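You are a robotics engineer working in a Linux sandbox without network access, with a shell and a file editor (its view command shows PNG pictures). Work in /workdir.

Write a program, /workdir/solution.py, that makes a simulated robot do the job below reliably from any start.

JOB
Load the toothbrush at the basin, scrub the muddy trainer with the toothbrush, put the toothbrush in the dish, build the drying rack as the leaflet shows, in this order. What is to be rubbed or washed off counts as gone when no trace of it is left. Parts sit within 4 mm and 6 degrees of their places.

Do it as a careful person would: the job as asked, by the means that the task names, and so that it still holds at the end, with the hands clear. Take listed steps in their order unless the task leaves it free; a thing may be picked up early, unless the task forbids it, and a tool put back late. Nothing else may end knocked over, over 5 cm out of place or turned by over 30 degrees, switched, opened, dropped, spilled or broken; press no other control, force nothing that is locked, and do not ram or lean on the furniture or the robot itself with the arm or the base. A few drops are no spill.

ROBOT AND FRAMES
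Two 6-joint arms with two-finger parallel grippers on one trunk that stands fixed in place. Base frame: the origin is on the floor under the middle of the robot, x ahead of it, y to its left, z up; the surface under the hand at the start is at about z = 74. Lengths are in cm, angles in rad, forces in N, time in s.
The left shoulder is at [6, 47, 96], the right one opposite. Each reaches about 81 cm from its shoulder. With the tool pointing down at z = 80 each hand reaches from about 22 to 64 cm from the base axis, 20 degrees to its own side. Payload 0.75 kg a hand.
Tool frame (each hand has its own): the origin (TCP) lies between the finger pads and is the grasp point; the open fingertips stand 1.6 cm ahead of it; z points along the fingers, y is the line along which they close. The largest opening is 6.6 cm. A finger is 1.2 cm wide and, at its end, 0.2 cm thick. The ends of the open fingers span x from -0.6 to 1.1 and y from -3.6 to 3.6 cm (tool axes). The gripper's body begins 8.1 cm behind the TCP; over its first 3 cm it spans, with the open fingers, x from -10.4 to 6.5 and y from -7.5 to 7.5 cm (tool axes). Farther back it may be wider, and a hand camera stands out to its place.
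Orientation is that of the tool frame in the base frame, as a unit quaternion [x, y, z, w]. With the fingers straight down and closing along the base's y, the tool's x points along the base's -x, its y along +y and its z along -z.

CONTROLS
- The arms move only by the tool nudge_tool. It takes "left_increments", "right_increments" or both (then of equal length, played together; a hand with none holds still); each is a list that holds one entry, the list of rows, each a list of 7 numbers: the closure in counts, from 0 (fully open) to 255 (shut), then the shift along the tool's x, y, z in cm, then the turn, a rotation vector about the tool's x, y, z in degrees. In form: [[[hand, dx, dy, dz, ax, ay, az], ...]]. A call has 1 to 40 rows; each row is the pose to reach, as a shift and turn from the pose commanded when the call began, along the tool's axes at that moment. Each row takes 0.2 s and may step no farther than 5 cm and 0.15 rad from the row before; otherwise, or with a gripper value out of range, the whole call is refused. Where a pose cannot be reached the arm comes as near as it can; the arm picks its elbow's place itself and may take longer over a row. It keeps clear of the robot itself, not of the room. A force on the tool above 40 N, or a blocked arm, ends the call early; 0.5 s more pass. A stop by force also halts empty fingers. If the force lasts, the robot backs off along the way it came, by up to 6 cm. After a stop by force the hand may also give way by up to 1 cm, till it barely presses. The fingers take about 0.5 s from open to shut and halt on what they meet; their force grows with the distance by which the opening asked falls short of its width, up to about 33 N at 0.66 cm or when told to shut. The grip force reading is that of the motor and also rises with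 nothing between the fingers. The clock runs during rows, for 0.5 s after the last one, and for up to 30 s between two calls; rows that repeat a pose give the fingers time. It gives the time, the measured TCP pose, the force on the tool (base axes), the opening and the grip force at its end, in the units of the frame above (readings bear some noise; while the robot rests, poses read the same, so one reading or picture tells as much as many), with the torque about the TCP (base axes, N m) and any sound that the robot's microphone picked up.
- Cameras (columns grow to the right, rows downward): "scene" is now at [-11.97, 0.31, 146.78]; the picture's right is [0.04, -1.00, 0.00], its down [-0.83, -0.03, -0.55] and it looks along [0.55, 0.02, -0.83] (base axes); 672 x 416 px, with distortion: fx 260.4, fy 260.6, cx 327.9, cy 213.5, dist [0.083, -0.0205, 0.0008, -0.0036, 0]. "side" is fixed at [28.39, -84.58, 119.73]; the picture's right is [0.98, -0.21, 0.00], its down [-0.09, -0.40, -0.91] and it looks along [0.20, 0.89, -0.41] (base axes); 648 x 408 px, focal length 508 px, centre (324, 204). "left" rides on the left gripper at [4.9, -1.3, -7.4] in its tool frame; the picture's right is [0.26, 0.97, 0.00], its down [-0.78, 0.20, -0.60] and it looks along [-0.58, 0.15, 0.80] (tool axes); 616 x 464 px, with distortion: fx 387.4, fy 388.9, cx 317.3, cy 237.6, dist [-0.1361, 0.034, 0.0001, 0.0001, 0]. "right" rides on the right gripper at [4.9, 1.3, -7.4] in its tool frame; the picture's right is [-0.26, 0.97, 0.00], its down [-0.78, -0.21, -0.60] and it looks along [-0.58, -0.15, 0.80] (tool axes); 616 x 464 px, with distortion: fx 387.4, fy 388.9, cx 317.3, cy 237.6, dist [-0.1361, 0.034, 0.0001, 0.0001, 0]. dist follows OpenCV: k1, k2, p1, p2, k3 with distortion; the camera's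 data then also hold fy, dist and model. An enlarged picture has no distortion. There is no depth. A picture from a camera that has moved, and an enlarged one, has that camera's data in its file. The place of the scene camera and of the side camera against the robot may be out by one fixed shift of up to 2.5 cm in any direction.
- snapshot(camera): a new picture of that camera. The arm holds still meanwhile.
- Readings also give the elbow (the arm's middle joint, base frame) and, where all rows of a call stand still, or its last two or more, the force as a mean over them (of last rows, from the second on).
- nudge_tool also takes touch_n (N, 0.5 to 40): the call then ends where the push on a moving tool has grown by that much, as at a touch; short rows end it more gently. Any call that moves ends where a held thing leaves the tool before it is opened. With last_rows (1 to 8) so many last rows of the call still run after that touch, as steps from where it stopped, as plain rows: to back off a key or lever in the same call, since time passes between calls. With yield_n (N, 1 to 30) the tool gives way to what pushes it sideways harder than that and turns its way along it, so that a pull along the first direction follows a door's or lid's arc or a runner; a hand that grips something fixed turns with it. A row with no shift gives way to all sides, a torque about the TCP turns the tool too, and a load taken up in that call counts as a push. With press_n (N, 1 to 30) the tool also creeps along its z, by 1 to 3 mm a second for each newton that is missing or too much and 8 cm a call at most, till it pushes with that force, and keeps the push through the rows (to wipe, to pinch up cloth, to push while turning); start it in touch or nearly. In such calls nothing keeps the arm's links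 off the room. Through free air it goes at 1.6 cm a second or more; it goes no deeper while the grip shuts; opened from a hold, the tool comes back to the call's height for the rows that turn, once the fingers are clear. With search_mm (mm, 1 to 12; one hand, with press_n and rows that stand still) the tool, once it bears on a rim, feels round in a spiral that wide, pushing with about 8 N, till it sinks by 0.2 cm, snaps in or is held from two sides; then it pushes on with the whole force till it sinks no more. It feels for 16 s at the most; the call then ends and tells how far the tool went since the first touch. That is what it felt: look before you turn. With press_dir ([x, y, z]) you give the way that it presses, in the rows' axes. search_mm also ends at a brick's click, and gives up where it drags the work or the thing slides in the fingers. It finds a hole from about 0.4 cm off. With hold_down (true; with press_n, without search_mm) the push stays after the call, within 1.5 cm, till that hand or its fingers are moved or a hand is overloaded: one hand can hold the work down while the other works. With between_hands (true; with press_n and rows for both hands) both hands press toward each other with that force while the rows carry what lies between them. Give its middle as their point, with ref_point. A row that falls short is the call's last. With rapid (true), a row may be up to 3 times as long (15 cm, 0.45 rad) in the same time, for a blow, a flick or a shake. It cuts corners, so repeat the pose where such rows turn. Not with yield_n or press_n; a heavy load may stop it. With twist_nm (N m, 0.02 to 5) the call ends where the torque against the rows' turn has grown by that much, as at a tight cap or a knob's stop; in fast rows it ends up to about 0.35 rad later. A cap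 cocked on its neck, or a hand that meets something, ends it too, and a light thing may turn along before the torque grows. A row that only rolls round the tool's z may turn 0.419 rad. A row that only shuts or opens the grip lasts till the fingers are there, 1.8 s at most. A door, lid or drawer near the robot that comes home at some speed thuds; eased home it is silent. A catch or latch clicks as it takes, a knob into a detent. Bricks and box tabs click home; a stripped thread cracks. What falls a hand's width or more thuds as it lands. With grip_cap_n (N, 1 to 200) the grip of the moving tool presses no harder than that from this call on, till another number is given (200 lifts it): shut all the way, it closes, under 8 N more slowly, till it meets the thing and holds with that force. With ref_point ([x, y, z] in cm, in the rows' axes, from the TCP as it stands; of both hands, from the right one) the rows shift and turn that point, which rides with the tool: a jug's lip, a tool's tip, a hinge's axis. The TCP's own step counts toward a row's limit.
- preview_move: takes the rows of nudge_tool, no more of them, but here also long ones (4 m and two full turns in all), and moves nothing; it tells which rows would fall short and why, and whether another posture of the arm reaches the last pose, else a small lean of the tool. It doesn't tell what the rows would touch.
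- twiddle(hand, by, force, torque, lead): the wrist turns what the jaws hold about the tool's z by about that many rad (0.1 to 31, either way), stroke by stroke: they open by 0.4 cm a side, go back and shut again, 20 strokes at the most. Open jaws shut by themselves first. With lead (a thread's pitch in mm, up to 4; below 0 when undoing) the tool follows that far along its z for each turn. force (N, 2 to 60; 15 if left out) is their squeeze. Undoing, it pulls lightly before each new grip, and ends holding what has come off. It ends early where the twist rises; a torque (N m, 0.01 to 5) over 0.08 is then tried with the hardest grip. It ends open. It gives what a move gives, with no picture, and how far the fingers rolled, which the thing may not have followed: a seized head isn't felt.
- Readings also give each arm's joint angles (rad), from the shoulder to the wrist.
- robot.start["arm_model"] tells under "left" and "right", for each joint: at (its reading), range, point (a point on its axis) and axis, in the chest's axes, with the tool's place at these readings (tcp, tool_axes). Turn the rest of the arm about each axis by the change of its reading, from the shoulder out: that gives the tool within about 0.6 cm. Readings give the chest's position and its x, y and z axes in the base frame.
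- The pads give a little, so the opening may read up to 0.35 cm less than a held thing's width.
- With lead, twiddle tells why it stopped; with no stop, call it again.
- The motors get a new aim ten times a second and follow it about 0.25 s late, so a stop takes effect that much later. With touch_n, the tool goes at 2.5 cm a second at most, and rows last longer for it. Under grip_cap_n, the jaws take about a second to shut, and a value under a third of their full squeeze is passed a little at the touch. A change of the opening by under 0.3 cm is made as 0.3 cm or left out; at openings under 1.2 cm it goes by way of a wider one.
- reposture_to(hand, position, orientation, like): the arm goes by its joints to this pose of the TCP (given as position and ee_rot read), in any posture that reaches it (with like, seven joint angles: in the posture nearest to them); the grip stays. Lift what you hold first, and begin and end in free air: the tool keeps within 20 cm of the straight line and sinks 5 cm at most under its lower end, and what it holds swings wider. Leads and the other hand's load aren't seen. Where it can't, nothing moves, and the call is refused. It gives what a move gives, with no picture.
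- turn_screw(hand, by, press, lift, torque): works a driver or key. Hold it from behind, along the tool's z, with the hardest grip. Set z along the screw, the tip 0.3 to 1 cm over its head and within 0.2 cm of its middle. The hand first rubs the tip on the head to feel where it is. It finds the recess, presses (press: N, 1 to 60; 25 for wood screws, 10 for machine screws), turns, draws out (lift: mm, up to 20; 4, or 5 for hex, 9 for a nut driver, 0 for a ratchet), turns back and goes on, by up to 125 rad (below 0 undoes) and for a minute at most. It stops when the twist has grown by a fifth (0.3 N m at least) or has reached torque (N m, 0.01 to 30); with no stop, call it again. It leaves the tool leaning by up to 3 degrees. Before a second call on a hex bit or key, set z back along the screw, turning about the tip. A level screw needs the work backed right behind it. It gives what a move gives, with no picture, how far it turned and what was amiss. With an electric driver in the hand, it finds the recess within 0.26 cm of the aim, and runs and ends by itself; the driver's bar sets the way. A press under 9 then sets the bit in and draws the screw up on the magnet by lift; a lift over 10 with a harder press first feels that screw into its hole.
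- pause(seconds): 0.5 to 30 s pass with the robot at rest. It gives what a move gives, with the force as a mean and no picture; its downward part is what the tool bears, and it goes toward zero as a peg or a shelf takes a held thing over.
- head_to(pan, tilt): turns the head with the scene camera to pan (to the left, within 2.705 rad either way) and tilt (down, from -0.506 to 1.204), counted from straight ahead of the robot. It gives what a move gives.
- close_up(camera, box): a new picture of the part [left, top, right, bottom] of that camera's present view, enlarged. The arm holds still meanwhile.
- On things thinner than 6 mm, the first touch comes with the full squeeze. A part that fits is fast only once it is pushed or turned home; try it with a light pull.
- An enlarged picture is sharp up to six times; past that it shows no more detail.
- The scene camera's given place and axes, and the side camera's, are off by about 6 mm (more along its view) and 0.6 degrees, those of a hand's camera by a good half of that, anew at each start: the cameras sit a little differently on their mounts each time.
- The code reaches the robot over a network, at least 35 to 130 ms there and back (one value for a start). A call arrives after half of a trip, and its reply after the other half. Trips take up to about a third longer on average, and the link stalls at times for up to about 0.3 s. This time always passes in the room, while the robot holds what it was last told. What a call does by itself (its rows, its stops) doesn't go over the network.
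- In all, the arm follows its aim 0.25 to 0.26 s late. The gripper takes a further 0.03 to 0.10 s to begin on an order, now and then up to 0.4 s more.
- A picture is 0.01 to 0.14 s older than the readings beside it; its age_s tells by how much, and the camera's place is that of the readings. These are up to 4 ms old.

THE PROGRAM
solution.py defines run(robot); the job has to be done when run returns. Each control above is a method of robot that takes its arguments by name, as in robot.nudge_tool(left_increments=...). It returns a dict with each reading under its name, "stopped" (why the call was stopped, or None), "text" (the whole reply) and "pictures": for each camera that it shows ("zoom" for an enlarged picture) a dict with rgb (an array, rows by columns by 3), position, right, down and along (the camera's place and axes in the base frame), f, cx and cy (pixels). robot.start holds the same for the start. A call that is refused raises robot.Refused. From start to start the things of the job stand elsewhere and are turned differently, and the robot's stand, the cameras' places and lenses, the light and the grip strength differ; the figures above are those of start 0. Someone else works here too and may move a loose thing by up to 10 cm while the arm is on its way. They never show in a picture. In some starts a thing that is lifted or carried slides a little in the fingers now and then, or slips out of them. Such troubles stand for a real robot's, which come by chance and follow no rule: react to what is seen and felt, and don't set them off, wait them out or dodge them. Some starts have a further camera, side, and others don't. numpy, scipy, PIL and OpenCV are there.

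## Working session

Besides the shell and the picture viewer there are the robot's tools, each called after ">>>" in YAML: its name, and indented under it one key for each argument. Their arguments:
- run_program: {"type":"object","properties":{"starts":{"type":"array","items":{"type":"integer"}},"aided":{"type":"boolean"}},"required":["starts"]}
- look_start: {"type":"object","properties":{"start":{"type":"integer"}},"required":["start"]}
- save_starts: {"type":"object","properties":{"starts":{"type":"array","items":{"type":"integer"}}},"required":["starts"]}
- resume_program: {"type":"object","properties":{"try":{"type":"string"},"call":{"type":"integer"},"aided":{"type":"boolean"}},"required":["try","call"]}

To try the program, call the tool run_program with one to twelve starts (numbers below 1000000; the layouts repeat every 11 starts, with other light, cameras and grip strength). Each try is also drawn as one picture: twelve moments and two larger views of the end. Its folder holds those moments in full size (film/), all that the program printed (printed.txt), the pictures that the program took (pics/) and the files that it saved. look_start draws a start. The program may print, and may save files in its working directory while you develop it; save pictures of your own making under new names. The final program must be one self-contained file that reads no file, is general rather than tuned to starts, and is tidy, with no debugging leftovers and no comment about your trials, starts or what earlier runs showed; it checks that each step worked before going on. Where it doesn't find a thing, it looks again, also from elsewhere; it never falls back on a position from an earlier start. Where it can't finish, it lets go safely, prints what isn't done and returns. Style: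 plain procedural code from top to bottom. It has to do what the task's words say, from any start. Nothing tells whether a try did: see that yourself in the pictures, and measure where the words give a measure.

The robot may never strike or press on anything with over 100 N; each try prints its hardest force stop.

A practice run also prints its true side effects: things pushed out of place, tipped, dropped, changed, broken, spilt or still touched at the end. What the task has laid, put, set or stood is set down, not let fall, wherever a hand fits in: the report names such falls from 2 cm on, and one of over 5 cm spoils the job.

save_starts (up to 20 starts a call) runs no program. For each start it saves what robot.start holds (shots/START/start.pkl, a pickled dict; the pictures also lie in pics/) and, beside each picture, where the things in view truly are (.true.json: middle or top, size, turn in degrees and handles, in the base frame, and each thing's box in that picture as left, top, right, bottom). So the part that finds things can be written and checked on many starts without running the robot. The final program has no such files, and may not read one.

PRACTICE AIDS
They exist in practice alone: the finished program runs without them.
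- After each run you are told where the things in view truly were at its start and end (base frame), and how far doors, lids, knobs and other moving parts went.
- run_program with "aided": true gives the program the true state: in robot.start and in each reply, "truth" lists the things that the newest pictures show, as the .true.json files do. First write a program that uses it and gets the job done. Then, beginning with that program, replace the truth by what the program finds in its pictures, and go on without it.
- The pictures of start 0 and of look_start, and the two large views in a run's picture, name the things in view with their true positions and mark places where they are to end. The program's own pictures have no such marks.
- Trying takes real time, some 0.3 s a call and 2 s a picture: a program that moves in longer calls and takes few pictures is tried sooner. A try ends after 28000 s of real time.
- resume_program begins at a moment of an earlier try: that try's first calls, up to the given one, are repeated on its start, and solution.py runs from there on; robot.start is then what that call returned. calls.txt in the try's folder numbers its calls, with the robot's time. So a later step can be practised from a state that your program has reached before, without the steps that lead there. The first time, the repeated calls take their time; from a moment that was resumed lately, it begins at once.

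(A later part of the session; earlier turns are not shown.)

View /tmp/v.png

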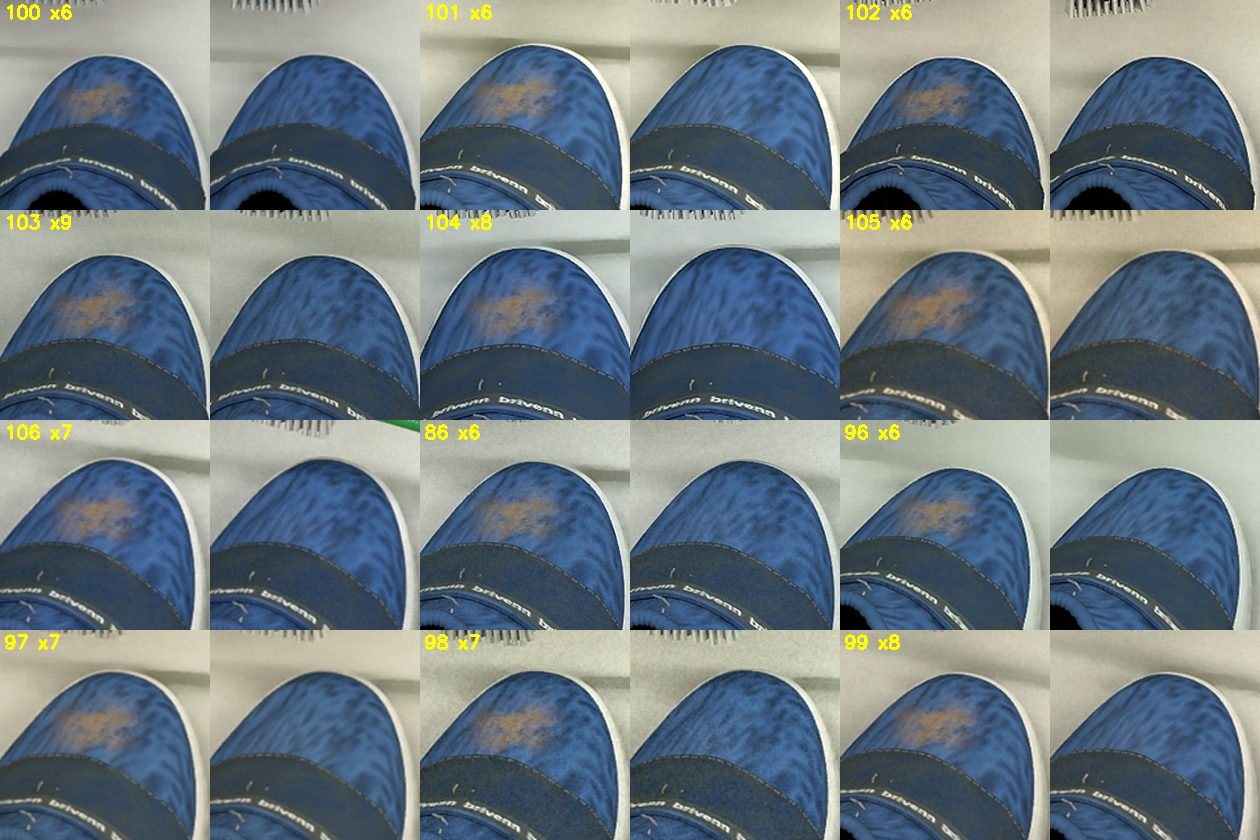

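>>> run_program:
  starts: [86,107,108,109,110,111,112,113,114,115,116,117]

```text
start 86: the program ran to its end; ended at 764 s after 556 calls; force stops 0; side effects: none; picture: runs/046_start86/film.png
truly, at the start (base frame, cm): toothbrush middle [55.3, 46.2, 76.0], turned -17.0 degrees; basin middle [62.8, 29.5, 77.0], turned 56.0 degrees; muddy trainer middle [37.2, 22.4, 79.3], turned -3.0 degrees; dish top [30.5, 51.0, 74.4], turned -111.0 degrees; rack tray middle [37.0, -0.4, 75.4], turned -92.0 degrees; side frame middle [64.6, 6.1, 74.6], turned 93.0 degrees; cross rail middle [35.4, -19.7, 74.9], turned -1.0 degrees; side frame middle [62.2, -16.2, 74.6], turned 89.0 degrees; cross rail middle [34.7, -24.6, 74.9], turned 0.0 degrees; washed trainer middle [32.8, 34.3, 79.3], turned 1.0 degrees; left washed insole middle [30.4, -35.0, 75.8], turned -2.0 degrees; right washed insole middle [29.9, -46.8, 75.8], turned -2.0 degrees; insole ball middle [39.5, -35.5, 75.8], turned to -0.0 degrees (shut -50.0, open 65.0); insole toe middle [44.7, -36.0, 75.8], turned to 0.0 degrees (shut -50.0, open 65.0); insole rest middle [36.6, -41.2, 74.8], turned -92.0 degrees
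truly, at the end (base frame, cm): toothbrush middle [30.4, 50.9, 74.9], turned -21.0 degrees; basin middle [62.8, 29.5, 77.0], turned 56.0 degrees; muddy trainer middle [36.7, -6.1, 80.2], turned -2.0 degrees; dish top [30.5, 51.0, 74.4], turned -111.0 degrees; rack tray middle [37.0, -0.5, 75.4], turned -92.0 degrees; side frame middle [37.6, 12.7, 82.6], turned 88.0 degrees; cross rail middle [43.1, -0.8, 90.2], turned -92.0 degrees; side frame middle [36.6, -13.6, 82.6], turned -92.0 degrees; cross rail middle [31.1, -0.3, 90.2], turned 88.0 degrees; washed trainer middle [37.4, 5.2, 80.2], turned -1.0 degrees; left washed insole middle [32.5, 5.5, 91.0], turned -2.0 degrees; right washed insole middle [32.2, -6.0, 91.0], turned -2.0 degrees; dish middle [30.5, 51.0, 74.8], turned -111.0 degrees; insole rest middle [36.6, -41.2, 74.8], turned -92.0 degrees
truly, parts that move: insole ball turns from -50 (shut) to 65 (open) degrees: -0 at the start, -14.8 to 0.2 on the way, -14.7 at the end; insole toe turns from -50 (shut) to 65 (open) degrees: 0 at the start, -3.5 to 0 on the way, -3.3 at the end; insole ball turns from -50 (shut) to 65 (open) degrees: -0 at the start, -0 to -0 on the way, -0 at the end; insole ball turns from -50 (shut) to 65 (open) degrees: -0 at the start, -0 to 0.7 on the way, 0.7 at the end; insole toe turns from -50 (shut) to 65 (open) degrees: 0 at the start, 0 to 0 on the way, 0 at the end; insole toe turns from -50 (shut) to 65 (open) degrees: 0 at the start, 0 to 0 on the way, 0 at the end; insole ball turns from -50 (shut) to 65 (open) degrees: -14.7 at the start, -14.7 to -14.7 on the way, -14.7 at the end; insole ball turns from -50 (shut) to 65 (open) degrees: 0.2 at the start, 0.2 to 0.2 on the way, 0.2 at the end
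Trying again: the frame2 has slipped out of the fingers
All done.

start 107: the program ran to its end; ended at 813 s after 592 calls; force stops 0; side effects: none; picture: runs/046_start107/film.png
truly, at the start (base frame, cm): toothbrush middle [62.8, 51.1, 76.0], turned 27.0 degrees; basin middle [76.1, 32.0, 77.0], turned -11.0 degrees; muddy trainer middle [42.5, 28.6, 79.3], turned -3.0 degrees; dish top [35.5, 56.2, 74.4], turned -91.0 degrees; rack tray middle [41.6, 4.0, 75.4], turned -92.0 degrees; side frame middle [67.0, 10.8, 74.6], turned 90.0 degrees; cross rail middle [41.0, -14.0, 74.9], turned 0.0 degrees; side frame middle [66.3, -11.5, 74.6], turned 89.0 degrees; cross rail middle [41.0, -19.0, 74.9], turned 0.0 degrees; washed trainer middle [40.0, 40.5, 79.3], turned 0.0 degrees; left washed insole middle [28.4, -26.7, 75.8], turned -7.0 degrees; right washed insole middle [27.0, -38.4, 75.8], turned -7.0 degrees; insole ball middle [37.4, -28.0, 75.8], turned to -0.0 degrees (shut -50.0, open 65.0); insole toe middle [42.6, -28.9, 75.8], turned to 0.0 degrees (shut -50.0, open 65.0); insole rest middle [34.2, -33.3, 74.8], turned -97.0 degrees; insole ball middle [36.0, -39.4, 75.8], turned to -0.0 degrees (shut -50.0, open 65.0)
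truly, at the end (base frame, cm): toothbrush middle [35.5, 56.3, 74.9], turned 180.0 degrees; basin middle [76.1, 32.0, 77.0], turned -11.0 degrees; muddy trainer middle [41.6, -1.7, 80.2], turned 0.0 degrees; dish top [35.5, 56.2, 74.4], turned -91.0 degrees; rack tray middle [41.8, 4.0, 75.4], turned -92.0 degrees; side frame middle [42.3, 17.1, 82.6], turned 88.0 degrees; cross rail middle [47.8, 3.8, 90.2], turned 88.0 degrees; side frame middle [41.4, -9.2, 82.6], turned -92.0 degrees; cross rail middle [35.8, 4.3, 90.2], turned 88.0 degrees; washed trainer middle [42.0, 9.7, 80.2], turned -2.0 degrees; left washed insole middle [37.2, 10.0, 91.0], turned -2.0 degrees; right washed insole middle [36.8, -1.7, 91.0], turned -2.0 degrees; dish middle [35.5, 56.2, 74.8], turned -91.0 degrees; insole rest middle [34.1, -33.4, 74.8], turned -97.0 degrees
truly, parts that move: insole ball turns from -50 (shut) to 65 (open) degrees: -0 at the start, -0 to -0 on the way, -0 at the end; insole toe turns from -50 (shut) to 65 (open) degrees: 0 at the start, -3.4 to 0 on the way, -3.2 at the end; insole ball turns from -50 (shut) to 65 (open) degrees: -0 at the start, -0 to -0 on the way, -0 at the end; insole ball turns from -50 (shut) to 65 (open) degrees: -0 at the start, -14.6 to 16.2 on the way, -14.6 at the end; insole toe turns from -50 (shut) to 65 (open) degrees: 0 at the start, 0 to 0 on the way, 0 at the end; insole toe turns from -50 (shut) to 65 (open) degrees: 0 at the start, 0 to 0 on the way, 0 at the end; insole ball turns from -50 (shut) to 65 (open) degrees: 0.2 at the start, 0.2 to 0.2 on the way, 0.2 at the end; insole ball turns from -50 (shut) to 65 (open) degrees: -14.6 at the start, -14.6 to -14.6 on the way, -14.6 at the end
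Trying again: the frame1 has slipped out of the fingers
All done.

start 108: the program ran to its end; ended at 739 s after 542 calls; force stops 0; side effects: none; picture: runs/046_start108/film.png
truly, at the start (base frame, cm): toothbrush middle [55.3, 46.2, 76.0], turned -17.0 degrees; basin middle [62.8, 29.5, 77.0], turned 56.0 degrees; muddy trainer middle [37.2, 22.3, 79.3], turned -3.0 degrees; dish top [30.5, 51.0, 74.4], turned -111.0 degrees; rack tray middle [37.0, -0.4, 75.4], turned -92.0 degrees; side frame middle [64.6, 6.1, 74.6], turned 93.0 degrees; cross rail middle [35.4, -19.7, 74.9], turned -1.0 degrees; side frame middle [62.2, -16.2, 74.6], turned 89.0 degrees; cross rail middle [34.7, -24.6, 74.9], turned 0.0 degrees; washed trainer middle [32.9, 34.3, 79.3], turned 1.0 degrees; left washed insole middle [30.4, -35.0, 75.8], turned -2.0 degrees; right washed insole middle [29.9, -46.8, 75.8], turned -2.0 degrees; insole ball middle [39.5, -35.5, 75.8], turned to -0.0 degrees (shut -50.0, open 65.0); insole toe middle [44.7, -36.1, 75.8], turned to 0.0 degrees (shut -50.0, open 65.0); insole rest middle [36.6, -41.2, 74.8], turned -92.0 degrees; dish middle [30.5, 51.0, 74.8], turned -111.0 degrees
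truly, at the end (base frame, cm): toothbrush middle [30.4, 51.0, 74.9], turned -20.0 degrees; basin middle [62.8, 29.5, 77.0], turned 56.0 degrees; muddy trainer middle [36.8, -6.0, 80.2], turned -2.0 degrees; dish top [30.5, 51.0, 74.4], turned -111.0 degrees; rack tray middle [37.0, -0.4, 75.4], turned -92.0 degrees; side frame middle [37.6, 12.8, 82.6], turned 88.0 degrees; cross rail middle [43.0, -0.7, 90.2], turned -92.0 degrees; side frame middle [36.6, -13.6, 82.6], turned -92.0 degrees; cross rail middle [31.0, -0.3, 90.2], turned 88.0 degrees; washed trainer middle [37.4, 5.2, 80.2], turned -2.0 degrees; left washed insole middle [32.6, 5.6, 91.0], turned -2.0 degrees; right washed insole middle [32.1, -6.0, 91.0], turned -2.0 degrees; dish middle [30.5, 51.0, 74.8], turned -111.0 degrees; insole rest middle [36.6, -41.2, 74.8], turned -92.0 degrees
truly, parts that move: insole ball turns from -50 (shut) to 65 (open) degrees: -0 at the start, -14.8 to 2.5 on the way, -14.7 at the end; insole toe turns from -50 (shut) to 65 (open) degrees: 0 at the start, -3.4 to 0.7 on the way, -3.3 at the end; insole ball turns from -50 (shut) to 65 (open) degrees: -0 at the start, -0 to -0 on the way, -0 at the end; insole ball turns from -50 (shut) to 65 (open) degrees: -0 at the start, -0 to -0 on the way, -0 at the end; insole toe turns from -50 (shut) to 65 (open) degrees: 0 at the start, 0 to 0 on the way, 0 at the end; insole toe turns from -50 (shut) to 65 (open) degrees: 0 at the start, 0 to 0 on the way, 0 at the end; insole ball turns from -50 (shut) to 65 (open) degrees: -0.3 at the start, -0.3 to -0.3 on the way, -0.3 at the end; insole ball turns from -50 (shut) to 65 (open) degrees: -14.7 at the start, -14.7 to -14.7 on the way, -14.7 at the end
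All done.

start 109: the program ran to its end; ended at 797 s after 593 calls; force stops 0; side effects: none; picture: runs/046_start109/film.png
truly, at the start (base frame, cm): toothbrush middle [62.4, 43.5, 76.0], turned -9.0 degrees; basin middle [65.1, 30.2, 77.0], turned 80.0 degrees; muddy trainer middle [36.7, 23.4, 79.3], turned -4.0 degrees; dish top [30.5, 50.5, 74.4], turned -76.0 degrees; rack tray middle [36.2, -0.7, 75.4], turned -87.0 degrees; side frame middle [65.3, 8.5, 74.6], turned 90.0 degrees; cross rail middle [36.0, -19.0, 74.9], turned 0.0 degrees; side frame middle [61.7, -14.4, 74.6], turned 91.0 degrees; cross rail middle [37.8, -26.8, 74.9], turned 0.0 degrees; washed trainer middle [36.8, 35.8, 79.3], turned -1.0 degrees; left washed insole middle [44.5, -34.0, 75.8], turned -6.0 degrees; right washed insole middle [43.3, -45.8, 75.8], turned -6.0 degrees; dish middle [30.5, 50.5, 74.8], turned -76.0 degrees; brush rest middle [60.5, 43.8, 75.1], turned -99.0 degrees; insole ball middle [53.5, -35.1, 75.8], turned to -0.0 degrees (shut -50.0, open 65.0); insole rest middle [50.4, -40.5, 74.8], turned -96.0 degrees
truly, at the end (base frame, cm): toothbrush middle [30.7, 50.6, 74.9], turned 14.0 degrees; basin middle [65.1, 30.2, 77.0], turned 80.0 degrees; muddy trainer middle [36.6, -6.3, 80.2], turned 3.0 degrees; dish top [30.5, 50.5, 74.4], turned -76.0 degrees; rack tray middle [36.3, -0.7, 75.4], turned -87.0 degrees; side frame middle [35.5, 12.4, 82.6], turned 93.0 degrees; cross rail middle [42.3, -0.3, 90.2], turned -87.0 degrees; side frame middle [37.0, -13.9, 82.6], turned -87.0 degrees; cross rail middle [30.3, -1.1, 90.2], turned 93.0 degrees; washed trainer middle [36.1, 4.8, 80.2], turned 3.0 degrees; left washed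 insole middle [31.2, 4.9, 91.0], turned 3.0 degrees; right washed insole middle [31.9, -6.7, 91.0], turned 3.0 degrees; dish middle [30.5, 50.5, 74.8], turned -76.0 degrees
truly, parts that move: insole ball turns from -50 (shut) to 65 (open) degrees: -0 at the start, -14.7 to 13.1 on the way, -14.7 at the end; insole toe turns from -50 (shut) to 65 (open) degrees: 0 at the start, -3.8 to 0.3 on the way, -3.3 at the end; insole ball turns from -50 (shut) to 65 (open) degrees: -0 at the start, -0 to -0 on the way, -0 at the end; insole ball turns from -50 (shut) to 65 (open) degrees: -0 at the start, -0 to -0 on the way, -0 at the end; insole toe turns from -50 (shut) to 65 (open) degrees: 0 at the start, 0 to 0 on the way, 0 at the end; insole toe turns from -50 (shut) to 65 (open) degrees: 0 at the start, 0 to 0 on the way, 0 at the end; insole ball turns from -50 (shut) to 65 (open) degrees: 6.3 at the start, 6.3 to 6.3 on the way, 6.3 at the end; insole ball turns from -50 (shut) to 65 (open) degrees: -14.5 at the start, -14.5 to -14.5 on the way, -14.5 at the end
All done.

start 110: the program ran to its end; ended at 916 s after 724 calls; force stops 0; side effects: none; picture: runs/046_start110/film.png
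truly, at the start (base frame, cm): toothbrush middle [51.9, 53.9, 76.0], turned 5.0 degrees; basin middle [67.3, 40.6, 77.0], turned -162.0 degrees; muddy trainer middle [35.5, 33.7, 79.3], turned 3.0 degrees; dish top [34.3, 61.7, 74.4], turned -88.0 degrees; rack tray middle [33.9, 10.9, 75.4], turned -89.0 degrees; side frame middle [63.0, 18.8, 74.6], turned 88.0 degrees; cross rail middle [37.3, -8.7, 74.9], turned -2.0 degrees; side frame middle [61.8, -2.9, 74.6], turned 92.0 degrees; cross rail middle [38.0, -15.4, 74.9], turned 0.0 degrees; washed trainer middle [35.0, 45.5, 79.3], turned 0.0 degrees; left washed insole middle [35.8, -23.7, 75.8], turned 1.0 degrees; right washed insole middle [36.0, -35.5, 75.8], turned 1.0 degrees; insole ball middle [44.9, -23.7, 75.8], turned to -0.0 degrees (shut -50.0, open 65.0); insole toe middle [50.2, -24.0, 75.8], turned to 0.0 degrees (shut -50.0, open 65.0); insole rest middle [42.4, -29.5, 74.8], turned -89.0 degrees; brush rest middle [50.0, 53.7, 75.1], turned -85.0 degrees
truly, at the end (base frame, cm): toothbrush middle [34.3, 61.8, 74.9], turned 2.0 degrees; basin middle [67.3, 40.6, 77.0], turned -162.0 degrees; muddy trainer middle [33.9, 5.4, 80.2], turned 2.0 degrees; dish top [34.3, 61.7, 74.4], turned -88.0 degrees; rack tray middle [33.9, 10.9, 75.4], turned -89.0 degrees; side frame middle [33.5, 24.0, 82.6], turned 91.0 degrees; cross rail middle [39.9, 10.9, 90.2], turned -88.0 degrees; side frame middle [34.2, -2.3, 82.6], turned -88.0 degrees; cross rail middle [27.9, 10.9, 90.2], turned 92.0 degrees; washed trainer middle [33.8, 16.6, 80.2], turned 2.0 degrees; left washed insole middle [28.8, 16.6, 91.0], turned 1.0 degrees; right washed insole middle [29.1, 4.9, 91.0], turned 2.0 degrees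; dish middle [34.3, 61.7, 74.8], turned -88.0 degrees; brush rest middle [49.8, 53.7, 75.1], turned -85.0 degrees
truly, parts that move: insole ball turns from -50 (shut) to 65 (open) degrees: -0 at the start, -14.9 to 11.8 on the way, -14.8 at the end; insole toe turns from -50 (shut) to 65 (open) degrees: 0 at the start, -3.9 to 0.7 on the way, -3.3 at the end; insole ball turns from -50 (shut) to 65 (open) degrees: -0 at the start, -0 to -0 on the way, -0 at the end; insole ball turns from -50 (shut) to 65 (open) degrees: -0 at the start, -0 to -0 on the way, -0 at the end; insole toe turns from -50 (shut) to 65 (open) degrees: 0 at the start, 0 to 0 on the way, 0 at the end; insole toe turns from -50 (shut) to 65 (open) degrees: 0 at the start, 0 to 0 on the way, 0 at the end; insole ball turns from -50 (shut) to 65 (open) degrees: -0.1 at the start, -0.1 to -0.1 on the way, -0.1 at the end; insole ball turns from -50 (shut) to 65 (open) degrees: -14.6 at the start, -14.6 to -14.6 on the way, -14.6 at the end
Trying again: the frame1 has slipped out of the fingers
All done.

start 111: the program ran to its end; ended at 656 s after 497 calls; force stops 0; side effects: none; picture: runs/046_start111/film.png
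truly, at the start (base frame, cm): toothbrush middle [58.1, 48.1, 76.0], turned -14.0 degrees; basin middle [71.8, 30.3, 77.0], turned -158.0 degrees; muddy trainer middle [45.7, 23.5, 79.3], turned 5.0 degrees; dish top [34.8, 50.7, 74.4], turned -90.0 degrees; rack tray middle [40.0, -0.5, 75.4], turned -90.0 degrees; side frame middle [64.9, 6.9, 74.6], turned 89.0 degrees; cross rail middle [38.8, -19.5, 74.9], turned -1.0 degrees; side frame middle [66.1, -18.7, 74.6], turned 87.0 degrees; cross rail middle [41.2, -25.3, 74.9], turned 1.0 degrees; washed trainer middle [40.0, 35.5, 79.3], turned 0.0 degrees; left washed insole middle [44.9, -35.8, 75.8], turned 3.0 degrees; right washed insole middle [45.5, -47.6, 75.8], turned 3.0 degrees; dish middle [34.8, 50.7, 74.8], turned -90.0 degrees; brush rest middle [56.2, 48.6, 75.1], turned -104.0 degrees
truly, at the end (base frame, cm): toothbrush middle [34.5, 50.7, 74.9], turned -180.0 degrees; basin middle [71.8, 30.3, 77.0], turned -158.0 degrees; muddy trainer middle [40.1, -6.1, 80.2], turned 1.0 degrees; dish top [34.8, 50.7, 74.4], turned -90.0 degrees; rack tray middle [40.0, -0.5, 75.4], turned -89.0 degrees; side frame middle [39.9, 12.7, 82.6], turned 91.0 degrees; cross rail middle [45.9, -0.5, 90.2], turned 90.0 degrees; side frame middle [40.1, -13.7, 82.6], turned -89.0 degrees; cross rail middle [34.0, -0.3, 90.2], turned 91.0 degrees; washed trainer middle [40.1, 5.2, 80.2], turned 1.0 degrees; left washed insole middle [35.2, 5.3, 91.0], turned 0.0 degrees; right washed insole middle [35.2, -6.3, 91.0], turned 0.0 degrees; dish middle [34.8, 50.7, 74.8], turned -90.0 degrees
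truly, parts that move: insole ball turns from -50 (shut) to 65 (open) degrees: -0 at the start, -14.7 to 3.9 on the way, -14.6 at the end; insole ball turns from -50 (shut) to 65 (open) degrees: -0 at the start, -0 to -0 on the way, -0 at the end; insole ball turns from -50 (shut) to 65 (open) degrees: -0 at the start, -0 to -0 on the way, -0 at the end; insole toe turns from -50 (shut) to 65 (open) degrees: 0 at the start, -3.6 to 0.5 on the way, -3.2 at the end; insole toe turns from -50 (shut) to 65 (open) degrees: 0 at the start, 0 to 0 on the way, 0 at the end; insole toe turns from -50 (shut) to 65 (open) degrees: 0 at the start, 0 to 0 on the way, 0 at the end; insole ball turns from -50 (shut) to 65 (open) degrees: -0.8 at the start, -0.8 to -0.8 on the way, -0.8 at the end; insole ball turns from -50 (shut) to 65 (open) degrees: -14.7 at the start, -14.7 to -14.7 on the way, -14.7 at the end
All done.

start 112: the program ran to its end; ended at 709 s after 523 calls; force stops 0; side effects: none; picture: runs/046_start112/film.png
truly, at the start (base frame, cm): toothbrush middle [66.1, 49.8, 76.0], turned 18.0 degrees; basin middle [65.3, 29.2, 77.0], turned 82.0 degrees; muddy trainer middle [38.1, 26.1, 79.3], turned -1.0 degrees; dish top [36.4, 51.3, 74.4], turned -89.0 degrees; rack tray middle [42.3, 4.1, 75.4], turned -90.0 degrees; side frame middle [67.7, 9.7, 74.6], turned 97.0 degrees; cross rail middle [40.7, -14.8, 74.9], turned -3.0 degrees; side frame middle [66.3, -11.9, 74.6], turned 89.0 degrees; cross rail middle [40.3, -20.7, 74.9], turned 1.0 degrees; washed trainer middle [38.0, 39.0, 79.3], turned 4.0 degrees; left washed insole middle [37.9, -34.0, 75.8], turned 22.0 degrees; right washed insole middle [42.5, -44.9, 75.8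], turned 22.0 degrees; insole ball middle [46.4, -30.7, 75.8], turned to -0.0 degrees (shut -50.0, open 65.0); dish middle [36.4, 51.3, 74.8], turned -89.0 degrees; insole toe middle [51.4, -29.0, 75.8], turned to 0.0 degrees (shut -50.0, open 65.0)
truly, at the end (base frame, cm): toothbrush middle [36.5, 51.4, 74.9], turned -178.0 degrees; basin middle [65.3, 29.2, 77.0], turned 82.0 degrees; muddy trainer middle [42.3, -1.6, 80.2], turned 0.0 degrees; dish top [36.4, 51.3, 74.4], turned -89.0 degrees; rack tray middle [42.3, 4.1, 75.4], turned -90.0 degrees; side frame middle [42.2, 17.3, 82.6], turned 90.0 degrees; cross rail middle [48.3, 4.2, 90.2], turned 90.0 degrees; side frame middle [42.4, -9.1, 82.6], turned -90.0 degrees; cross rail middle [36.3, 4.0, 90.2], turned 90.0 degrees; washed trainer middle [42.3, 9.8, 80.2], turned 1.0 degrees; left washed insole middle [37.5, 10.0, 91.0], turned 0.0 degrees; right washed insole middle [37.5, -1.7, 91.0], turned 0.0 degrees; dish middle [36.4, 51.3, 74.8], turned -89.0 degrees
truly, parts that move: insole ball turns from -50 (shut) to 65 (open) degrees: -0 at the start, -15 to 4.9 on the way, -13.2 at the end; insole toe turns from -50 (shut) to 65 (open) degrees: 0 at the start, -3.5 to 1.1 on the way, -3.3 at the end; insole ball turns from -50 (shut) to 65 (open) degrees: -0 at the start, -0 to -0 on the way, -0 at the end; insole ball turns from -50 (shut) to 65 (open) degrees: -0 at the start, -0 to -0 on the way, -0 at the end; insole toe turns from -50 (shut) to 65 (open) degrees: 0 at the start, 0 to 0 on the way, 0 at the end; insole toe turns from -50 (shut) to 65 (open) degrees: 0 at the start, 0 to 0 on the way, 0 at the end; insole ball turns from -50 (shut) to 65 (open) degrees: -2.4 at the start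, -2.4 to -2.4 on the way, -2.4 at the end; insole ball turns from -50 (shut) to 65 (open) degrees: -14.7 at the start, -14.7 to -14.7 on the way, -14.7 at the end
All done.

start 113: the program ran to its end; ended at 694 s after 519 calls; force stops 0; side effects: none; picture: runs/046_start113/film.png
truly, at the start (base frame, cm): toothbrush middle [59.8, 50.1, 76.0], turned 4.0 degrees; basin middle [74.9, 34.0, 77.0], turned -52.0 degrees; muddy trainer middle [47.5, 27.0, 79.3], turned 6.0 degrees; dish top [35.9, 53.8, 74.4], turned -79.0 degrees; rack tray middle [43.0, 4.3, 75.4], turned -90.0 degrees; side frame middle [67.1, 10.4, 74.6], turned 88.0 degrees; cross rail middle [38.2, -14.2, 74.9], turned 3.0 degrees; side frame middle [67.0, -9.2, 74.6], turned 90.0 degrees; cross rail middle [42.1, -20.5, 74.9], turned 2.0 degrees; washed trainer middle [40.4, 40.5, 79.3], turned -1.0 degrees; left washed insole middle [33.1, -32.1, 75.8], turned 14.0 degrees; right washed insole middle [36.0, -43.6, 75.8], turned 14.0 degrees; insole ball middle [42.0, -30.1, 75.8], turned to -0.0 degrees (shut -50.0, open 65.0); insole toe middle [47.1, -29.1, 75.8], turned to 0.0 degrees (shut -50.0, open 65.0); insole rest middle [40.8, -36.3, 74.8], turned -76.0 degrees; insole ball middle [44.7, -41.3, 75.8], turned to -0.0 degrees (shut -50.0, open 65.0)
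truly, at the end (base frame, cm): toothbrush middle [36.0, 53.7, 74.9], turned 6.0 degrees; basin middle [74.9, 34.0, 77.0], turned -52.0 degrees; muddy trainer middle [43.1, -1.4, 80.2], turned 0.0 degrees; dish top [35.9, 53.8, 74.4], turned -79.0 degrees; rack tray middle [43.0, 4.3, 75.4], turned -90.0 degrees; side frame middle [43.0, 17.5, 82.6], turned 90.0 degrees; cross rail middle [48.9, 4.3, 90.2], turned 90.0 degrees; side frame middle [43.0, -8.9, 82.6], turned -90.0 degrees; cross rail middle [37.0, 4.5, 90.2], turned 90.0 degrees; washed trainer middle [43.1, 10.1, 80.2], turned 0.0 degrees; left washed insole middle [37.9, 10.2, 91.0], turned 0.0 degrees; right washed insole middle [38.2, -1.5, 91.0], turned 0.0 degrees; dish middle [35.9, 53.8, 74.8], turned -79.0 degrees; insole rest middle [40.8, -36.3, 74.8], turned -76.0 degrees
truly, parts that move: insole ball turns from -50 (shut) to 65 (open) degrees: -0 at the start, -0 to 1.6 on the way, 1.6 at the end; insole toe turns from -50 (shut) to 65 (open) degrees: 0 at the start, -3.7 to 0 on the way, -3.2 at the end; insole ball turns from -50 (shut) to 65 (open) degrees: -0 at the start, -0 to -0 on the way, -0 at the end; insole ball turns from -50 (shut) to 65 (open) degrees: -0 at the start, -14.8 to 1.9 on the way, -14.6 at the end; insole toe turns from -50 (shut) to 65 (open) degrees: 0 at the start, 0 to 0 on the way, 0 at the end; insole toe turns from -50 (shut) to 65 (open) degrees: 0 at the start, 0 to 0 on the way, 0 at the end; insole ball turns from -50 (shut) to 65 (open) degrees: -14.8 at the start, -14.8 to -14.8 on the way, -14.8 at the end; insole ball turns from -50 (shut) to 65 (open) degrees: 1.6 at the start, 1.6 to 1.6 on the way, 1.6 at the end
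All done.

start 114: the program ran to its end; ended at 974 s after 693 calls; force stops 0; side effects: none; picture: runs/046_start114/film.png
truly, at the start (base frame, cm): toothbrush middle [59.7, 52.5, 76.0], turned -1.0 degrees; basin middle [70.9, 37.2, 77.0], turned 155.0 degrees; muddy trainer middle [32.8, 31.4, 79.3], turned 11.0 degrees; dish top [30.3, 61.6, 74.4], turned -97.0 degrees; rack tray middle [35.5, 5.3, 75.4], turned -89.0 degrees; side frame middle [62.0, 15.4, 74.6], turned 102.0 degrees; cross rail middle [42.3, -45.4, 74.9], turned 172.0 degrees; side frame middle [63.5, -7.1, 74.6], turned 85.0 degrees; cross rail middle [36.3, -14.0, 74.9], turned 0.0 degrees; washed trainer middle [33.9, 45.5, 79.3], turned -1.0 degrees; left washed insole middle [31.4, -21.7, 75.8], turned -1.0 degrees; right washed insole middle [31.2, -33.5, 75.8], turned -1.0 degrees; insole ball middle [40.4, -22.0, 75.8], turned to -0.0 degrees (shut -50.0, open 65.0); insole toe middle [45.7, -22.4, 75.8], turned to 0.0 degrees (shut -50.0, open 65.0); insole rest middle [37.8, -27.7, 74.8], turned -91.0 degrees; insole ball middle [40.3, -33.5, 75.8], turned to -0.0 degrees (shut -50.0, open 65.0)
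truly, at the end (base frame, cm): toothbrush middle [30.2, 61.5, 74.9], turned 173.0 degrees; basin middle [70.9, 37.2, 77.0], turned 155.0 degrees; muddy trainer middle [35.7, -0.4, 80.2], turned 2.0 degrees; dish top [30.3, 61.6, 74.4], turned -97.0 degrees; rack tray middle [35.6, 5.3, 75.4], turned -89.0 degrees; side frame middle [35.3, 18.4, 82.7], turned 91.0 degrees; cross rail middle [29.6, 5.4, 90.2], turned 91.0 degrees; side frame middle [35.8, -7.9, 82.6], turned -89.0 degrees; cross rail middle [41.5, 5.2, 90.2], turned -89.0 degrees; washed trainer middle [35.6, 10.8, 80.2], turned 1.0 degrees; left washed insole middle [30.7, 10.9, 91.0], turned 1.0 degrees; right washed insole middle [30.8, -0.6, 91.0], turned 2.0 degrees; dish middle [30.3, 61.6, 74.8], turned -97.0 degrees
truly, parts that move: insole ball turns from -50 (shut) to 65 (open) degrees: -0 at the start, -0 to -0 on the way, -0 at the end; insole toe turns from -50 (shut) to 65 (open) degrees: 0 at the start, -3.6 to 0.3 on the way, -3.2 at the end; insole ball turns from -50 (shut) to 65 (open) degrees: -0 at the start, -0 to -0 on the way, -0 at the end; insole ball turns from -50 (shut) to 65 (open) degrees: -0 at the start, -15 to 0.7 on the way, -14.6 at the end; insole toe turns from -50 (shut) to 65 (open) degrees: 0 at the start, 0 to 0 on the way, 0 at the end; insole toe turns from -50 (shut) to 65 (open) degrees: 0 at the start, 0 to 0 on the way, 0 at the end; insole ball turns from -50 (shut) to 65 (open) degrees: 1 at the start, 1 to 1 on the way, 1 at the end; insole ball turns from -50 (shut) to 65 (open) degrees: -14.6 at the start, -14.6 to -14.6 on the way, -14.6 at the end
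Trying again: the frame1 has slipped out of the fingers
Trying again: the frame1 has slipped out of the fingers
All done.

start 115: the program ran to its end; ended at 854 s after 646 calls; force stops 0; side effects: none; picture: runs/046_start115/film.png
truly, at the start (base frame, cm): toothbrush middle [52.9, 36.1, 76.0], turned -17.0 degrees; basin middle [72.7, 20.8, 77.0], turned -34.0 degrees; muddy trainer middle [32.5, 14.2, 79.3], turned 0.0 degrees; dish top [31.5, 37.5, 74.4], turned -90.0 degrees; rack tray middle [35.2, -10.9, 75.4], turned -87.0 degrees; side frame middle [61.4, -0.7, 74.6], turned 99.0 degrees; cross rail middle [35.4, -29.5, 74.9], turned 0.0 degrees; side frame middle [62.8, -21.1, 74.6], turned 86.0 degrees; cross rail middle [40.2, -35.6, 74.9], turned 5.0 degrees; washed trainer middle [36.4, 25.6, 79.3], turned 1.0 degrees; left washed insole middle [42.0, -45.7, 75.8], turned 8.0 degrees; right washed insole middle [43.6, -57.4, 75.8], turned 8.0 degrees; dish middle [31.5, 37.5, 74.8], turned -90.0 degrees; insole ball middle [50.9, -44.6, 75.8], turned to -0.0 degrees (shut -50.0, open 65.0)
truly, at the end (base frame, cm): toothbrush middle [31.4, 37.5, 74.9], turned 0.0 degrees; basin middle [72.7, 20.8, 77.0], turned -34.0 degrees; muddy trainer middle [35.4, -16.4, 80.2], turned 3.0 degrees; dish top [31.5, 37.5, 74.4], turned -90.0 degrees; rack tray middle [35.2, -10.9, 75.4], turned -87.0 degrees; side frame middle [34.6, 2.3, 82.6], turned 93.0 degrees; cross rail middle [41.2, -10.6, 90.2], turned -87.0 degrees; side frame middle [35.9, -24.1, 82.6], turned -87.0 degrees; cross rail middle [29.2, -11.3, 90.2], turned 93.0 degrees; washed trainer middle [35.1, -5.3, 80.2], turned 2.0 degrees; left washed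 insole middle [30.2, -5.1, 91.0], turned 2.0 degrees; right washed insole middle [30.7, -16.9, 91.0], turned 3.0 degrees; dish middle [31.5, 37.5, 74.8], turned -90.0 degrees; insole rest middle [49.2, -50.7, 74.8], turned -82.0 degrees
truly, parts that move: insole ball turns from -50 (shut) to 65 (open) degrees: -0 at the start, -14.8 to 3.1 on the way, -14.6 at the end; insole ball turns from -50 (shut) to 65 (open) degrees: -0 at the start, -0 to -0 on the way, -0 at the end; insole ball turns from -50 (shut) to 65 (open) degrees: -0 at the start, -0 to -0 on the way, -0 at the end; insole toe turns from -50 (shut) to 65 (open) degrees: 0 at the start, -3.5 to 0 on the way, -3.2 at the end; insole toe turns from -50 (shut) to 65 (open) degrees: 0 at the start, 0 to 0 on the way, 0 at the end; insole toe turns from -50 (shut) to 65 (open) degrees: 0 at the start, 0 to 0 on the way, 0 at the end; insole ball turns from -50 (shut) to 65 (open) degrees: 1.1 at the start, 1.1 to 1.1 on the way, 1.1 at the end; insole ball turns from -50 (shut) to 65 (open) degrees: -14.6 at the start, -14.6 to -14.6 on the way, -14.6 at the end
All done.

start 116: the program ran to its end; ended at 778 s after 544 calls; force stops 0; side effects: none; picture: runs/046_start116/film.png
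truly, at the start (base frame, cm): toothbrush middle [63.8, 50.6, 76.0], turned -22.0 degrees; basin middle [77.2, 32.5, 77.0], turned 102.0 degrees; muddy trainer middle [39.1, 29.3, 79.3], turned 1.0 degrees; dish top [35.5, 55.1, 74.4], turned -97.0 degrees; rack tray middle [39.4, 6.2, 75.4], turned -88.0 degrees; side frame middle [66.6, 12.4, 74.6], turned 90.0 degrees; cross rail middle [38.1, -13.6, 74.9], turned 0.0 degrees; side frame middle [66.5, -7.8, 74.6], turned 99.0 degrees; cross rail middle [38.4, -19.8, 74.9], turned -1.0 degrees; washed trainer middle [38.5, 40.8, 79.3], turned 0.0 degrees; left washed insole middle [44.4, -28.7, 75.8], turned -32.0 degrees; right washed insole middle [38.2, -38.7, 75.8], turned -32.0 degrees; insole ball middle [52.0, -33.6, 75.8], turned to -0.0 degrees (shut -50.0, open 65.0); insole rest middle [46.8, -37.1, 74.8], turned -122.0 degrees; insole toe middle [56.4, -36.7, 75.8], turned to 0.0 degrees (shut -50.0, open 65.0); insole ball middle [46.0, -43.4, 75.8], turned to -0.0 degrees (shut -50.0, open 65.0)
truly, at the end (base frame, cm): toothbrush middle [35.4, 55.0, 74.9], turned 173.0 degrees; basin middle [77.2, 32.5, 77.0], turned 102.0 degrees; muddy trainer middle [39.7, 0.6, 80.2], turned 2.0 degrees; dish top [35.5, 55.1, 74.4], turned -97.0 degrees; rack tray middle [39.5, 6.2, 75.4], turned -88.0 degrees; side frame middle [39.1, 19.4, 82.6], turned 92.0 degrees; cross rail middle [45.5, 6.4, 90.2], turned -88.0 degrees; side frame middle [39.8, -7.0, 82.6], turned -88.0 degrees; cross rail middle [33.5, 6.1, 90.2], turned 91.0 degrees; washed trainer middle [39.5, 11.9, 80.2], turned 2.0 degrees; left washed insole middle [34.6, 11.9, 91.0], turned 1.0 degrees; right washed insole middle [34.9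, 0.3, 91.0], turned 2.0 degrees; dish middle [35.5, 55.1, 74.8], turned -97.0 degrees
truly, parts that move: insole ball turns from -50 (shut) to 65 (open) degrees: -0 at the start, -0 to -0 on the way, -0 at the end; insole toe turns from -50 (shut) to 65 (open) degrees: 0 at the start, -3.3 to 0.4 on the way, -3.3 at the end; insole ball turns from -50 (shut) to 65 (open) degrees: -0 at the start, -0 to -0 on the way, -0 at the end; insole ball turns from -50 (shut) to 65 (open) degrees: -0 at the start, -14.8 to 1.2 on the way, -14.7 at the end; insole toe turns from -50 (shut) to 65 (open) degrees: 0 at the start, 0 to 0 on the way, 0 at the end; insole toe turns from -50 (shut) to 65 (open) degrees: 0 at the start, 0 to 0 on the way, 0 at the end; insole ball turns from -50 (shut) to 65 (open) degrees: -0.3 at the start, -0.3 to -0.3 on the way, -0.3 at the end; insole ball turns from -50 (shut) to 65 (open) degrees: -14.6 at the start, -14.6 to -14.6 on the way, -14.6 at the end
All done.

start 117: the program ran to its end; ended at 649 s after 498 calls; force stops 0; side effects: none; picture: runs/046_start117/film.png
truly, at the start (base frame, cm): toothbrush middle [55.1, 45.2, 76.0], turned 5.0 degrees; basin middle [72.6, 29.4, 77.0], turned -94.0 degrees; muddy trainer middle [34.4, 22.2, 79.3], turned -2.0 degrees; dish top [31.3, 47.2, 74.4], turned -93.0 degrees; rack tray middle [34.7, 0.0, 75.4], turned -91.0 degrees; side frame middle [60.6, 8.0, 74.6], turned 101.0 degrees; cross rail middle [36.2, -18.5, 74.9], turned 0.0 degrees; side frame middle [61.5, -16.6, 74.6], turned 86.0 degrees; cross rail middle [35.4, -23.5, 74.9], turned 0.0 degrees; washed trainer middle [40.3, 35.0, 79.3], turned -5.0 degrees; left washed insole middle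 [29.8, -31.4, 75.8], turned -11.0 degrees; right washed insole middle [27.6, -43.0, 75.8], turned -11.0 degrees; dish middle [31.3, 47.2, 74.8], turned -93.0 degrees; insole ball middle [38.7, -33.3, 75.8], turned to -0.0 degrees (shut -50.0, open 65.0); insole toe middle [43.8, -34.7, 75.8], turned to 0.0 degrees (shut -50.0, open 65.0); brush rest middle [53.2, 45.0, 75.1], turned -85.0 degrees
truly, at the end (base frame, cm): toothbrush middle [31.3, 47.3, 74.9], turned 3.0 degrees; basin middle [72.6, 29.4, 77.0], turned -94.0 degrees; muddy trainer middle [34.7, -5.5, 80.2], turned -1.0 degrees; dish top [31.3, 47.2, 74.4], turned -93.0 degrees; rack tray middle [34.7, 0.0, 75.4], turned -91.0 degrees; side frame middle [35.0, 13.2, 82.6], turned 89.0 degrees; cross rail middle [40.7, 0.0, 90.2], turned -91.0 degrees; side frame middle [34.4, -13.2, 82.6], turned -91.0 degrees; cross rail middle [28.8, 0.2, 90.2], turned 89.0 degrees; washed trainer middle [34.9, 5.8, 80.2], turned 0.0 degrees; left washed insole middle [30.2, 6.0, 91.0], turned -1.0 degrees; right washed insole middle [29.9, -5.7, 91.0], turned -1.0 degrees; dish middle [31.3, 47.2, 74.8], turned -93.0 degrees; insole rest middle [35.0, -38.5, 74.8], turned -101.0 degrees
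truly, parts that move: insole ball turns from -50 (shut) to 65 (open) degrees: -0 at the start, -14.8 to 6.3 on the way, -14.6 at the end; insole toe turns from -50 (shut) to 65 (open) degrees: 0 at the start, -3.6 to 0 on the way, -3.2 at the end; insole ball turns from -50 (shut) to 65 (open) degrees: -0 at the start, -0 to -0 on the way, -0 at the end; insole ball turns from -50 (shut) to 65 (open) degrees: -0 at the start, -0 to 4 on the way, 4 at the end; insole toe turns from -50 (shut) to 65 (open) degrees: 0 at the start, 0 to 0 on the way, 0 at the end; insole toe turns from -50 (shut) to 65 (open) degrees: 0 at the start, 0 to 0 on the way, 0 at the end; insole ball turns from -50 (shut) to 65 (open) degrees: -0 at the start, -0 to -0 on the way, -0 at the end; insole ball turns from -50 (shut) to 65 (open) degrees: -0 at the start, -0 to -0 on the way, -0 at the end
Trying again: the rail1 isn't seen where it should be
All done.
```

```bash
cd /workdir/dev && md5sum ../solution.py /tmp/solution_046.py ../runs/046_start117/solution.py && cat uscore.py && head -c 900 /tmp/e045.txt; echo; for d in ../runs/046_*; do echo "$d: $(tr '\n' '|' < $d/printed.txt)"; done
```

```text
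6d32fcf9cd338bec2dbe5a10ad03522f  ../solution.py
6d32fcf9cd338bec2dbe5a10ad03522f  /tmp/solution_046.py
6d32fcf9cd338bec2dbe5a10ad03522f  ../runs/046_start117/solution.py
"""scores pasted end truths: start | tray x y yaw | mt | wt | f | f | r | r | li | ri  (x y z yaw each)"""
import sys,re,numpy as np
from score import score
for line in open(sys.argv[1]):
    if not line.strip(): continue
    s,rest=line.split(':',1)
    truth=[dict(name=n.strip(),centre=[float(x),float(y),float(z)],yaw=float(a)) for n,x,y,z,a in re.findall(r'([a-z ]+?) middle \[([-\d.]+), ([-\d.]+), ([-\d.]+)\], turned ([-\d.]+)',rest)]
    print(s,score(truth))
96: toothbrush middle [35.5, 56.3, 74.9], turned 180.0; muddy trainer middle [41.4, -1.7, 80.2], turned -3.0; rack tray middle [41.6, 4.0, 75.4], turned -92.0; side frame middle [42.1, 17.2, 82.6], turned 88.0; cross rail middle [47.6, 3.9, 90.2], turned 88.0; side frame middle [41.2, -9.2, 82.6], turned -92.0; cross rail middle [35.6, 4.3, 90.2], turned 88.0; washed trainer middle [41.8, 9.8, 80.2], turned -1.0; left washed insole middle [37.0, 9.9, 91.0], turned -2.0; right washed insole middle [36.7, -1.7, 91.0], turned -2.0; dish middle [35.5, 56.1, 74.8], turned -91.0
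97: toothbrush middle [30.5, 51.0, 74.9], turned -21.0; muddy trainer middle [36.8, -5.8, 80.2], turned -2.0; rack tray middle [37.0, -0.4, 75.4], turned -92.0; side frame middle [37.6, 12.8, 82.6], turned 88.0; cross rail middle [43.0, -0.6, 90.2], turned -92.0; side frame middle [36.6, -13.6, 82.6], turned -92.0; cro
../runs/046_start107: Trying again: the frame1 has slipped out of the fingers|All done.|
../runs/046_start108: All done.|
../runs/046_start109: All done.|
../runs/046_start110: Trying again: the frame1 has slipped out of the fingers|All done.|
../runs/046_start111: All done.|
../runs/046_start112: All done.|
../runs/046_start113: All done.|
../runs/046_start114: Trying again: the frame1 has slipped out of the fingers|Trying again: the frame1 has slipped out of the fingers|All done.|
../runs/046_start115: All done.|
../runs/046_start116: All done.|
../runs/046_start117: Trying again: the rail1 isn't seen where it should be|All done.|
../runs/046_start86: Trying again: the frame2 has slipped out of the fingers|All done.|
```

```bash
cd /workdir/dev && python3 toes.py 046 && cp /tmp/v.png /tmp/toes046.png
```

```text
(no output)
```

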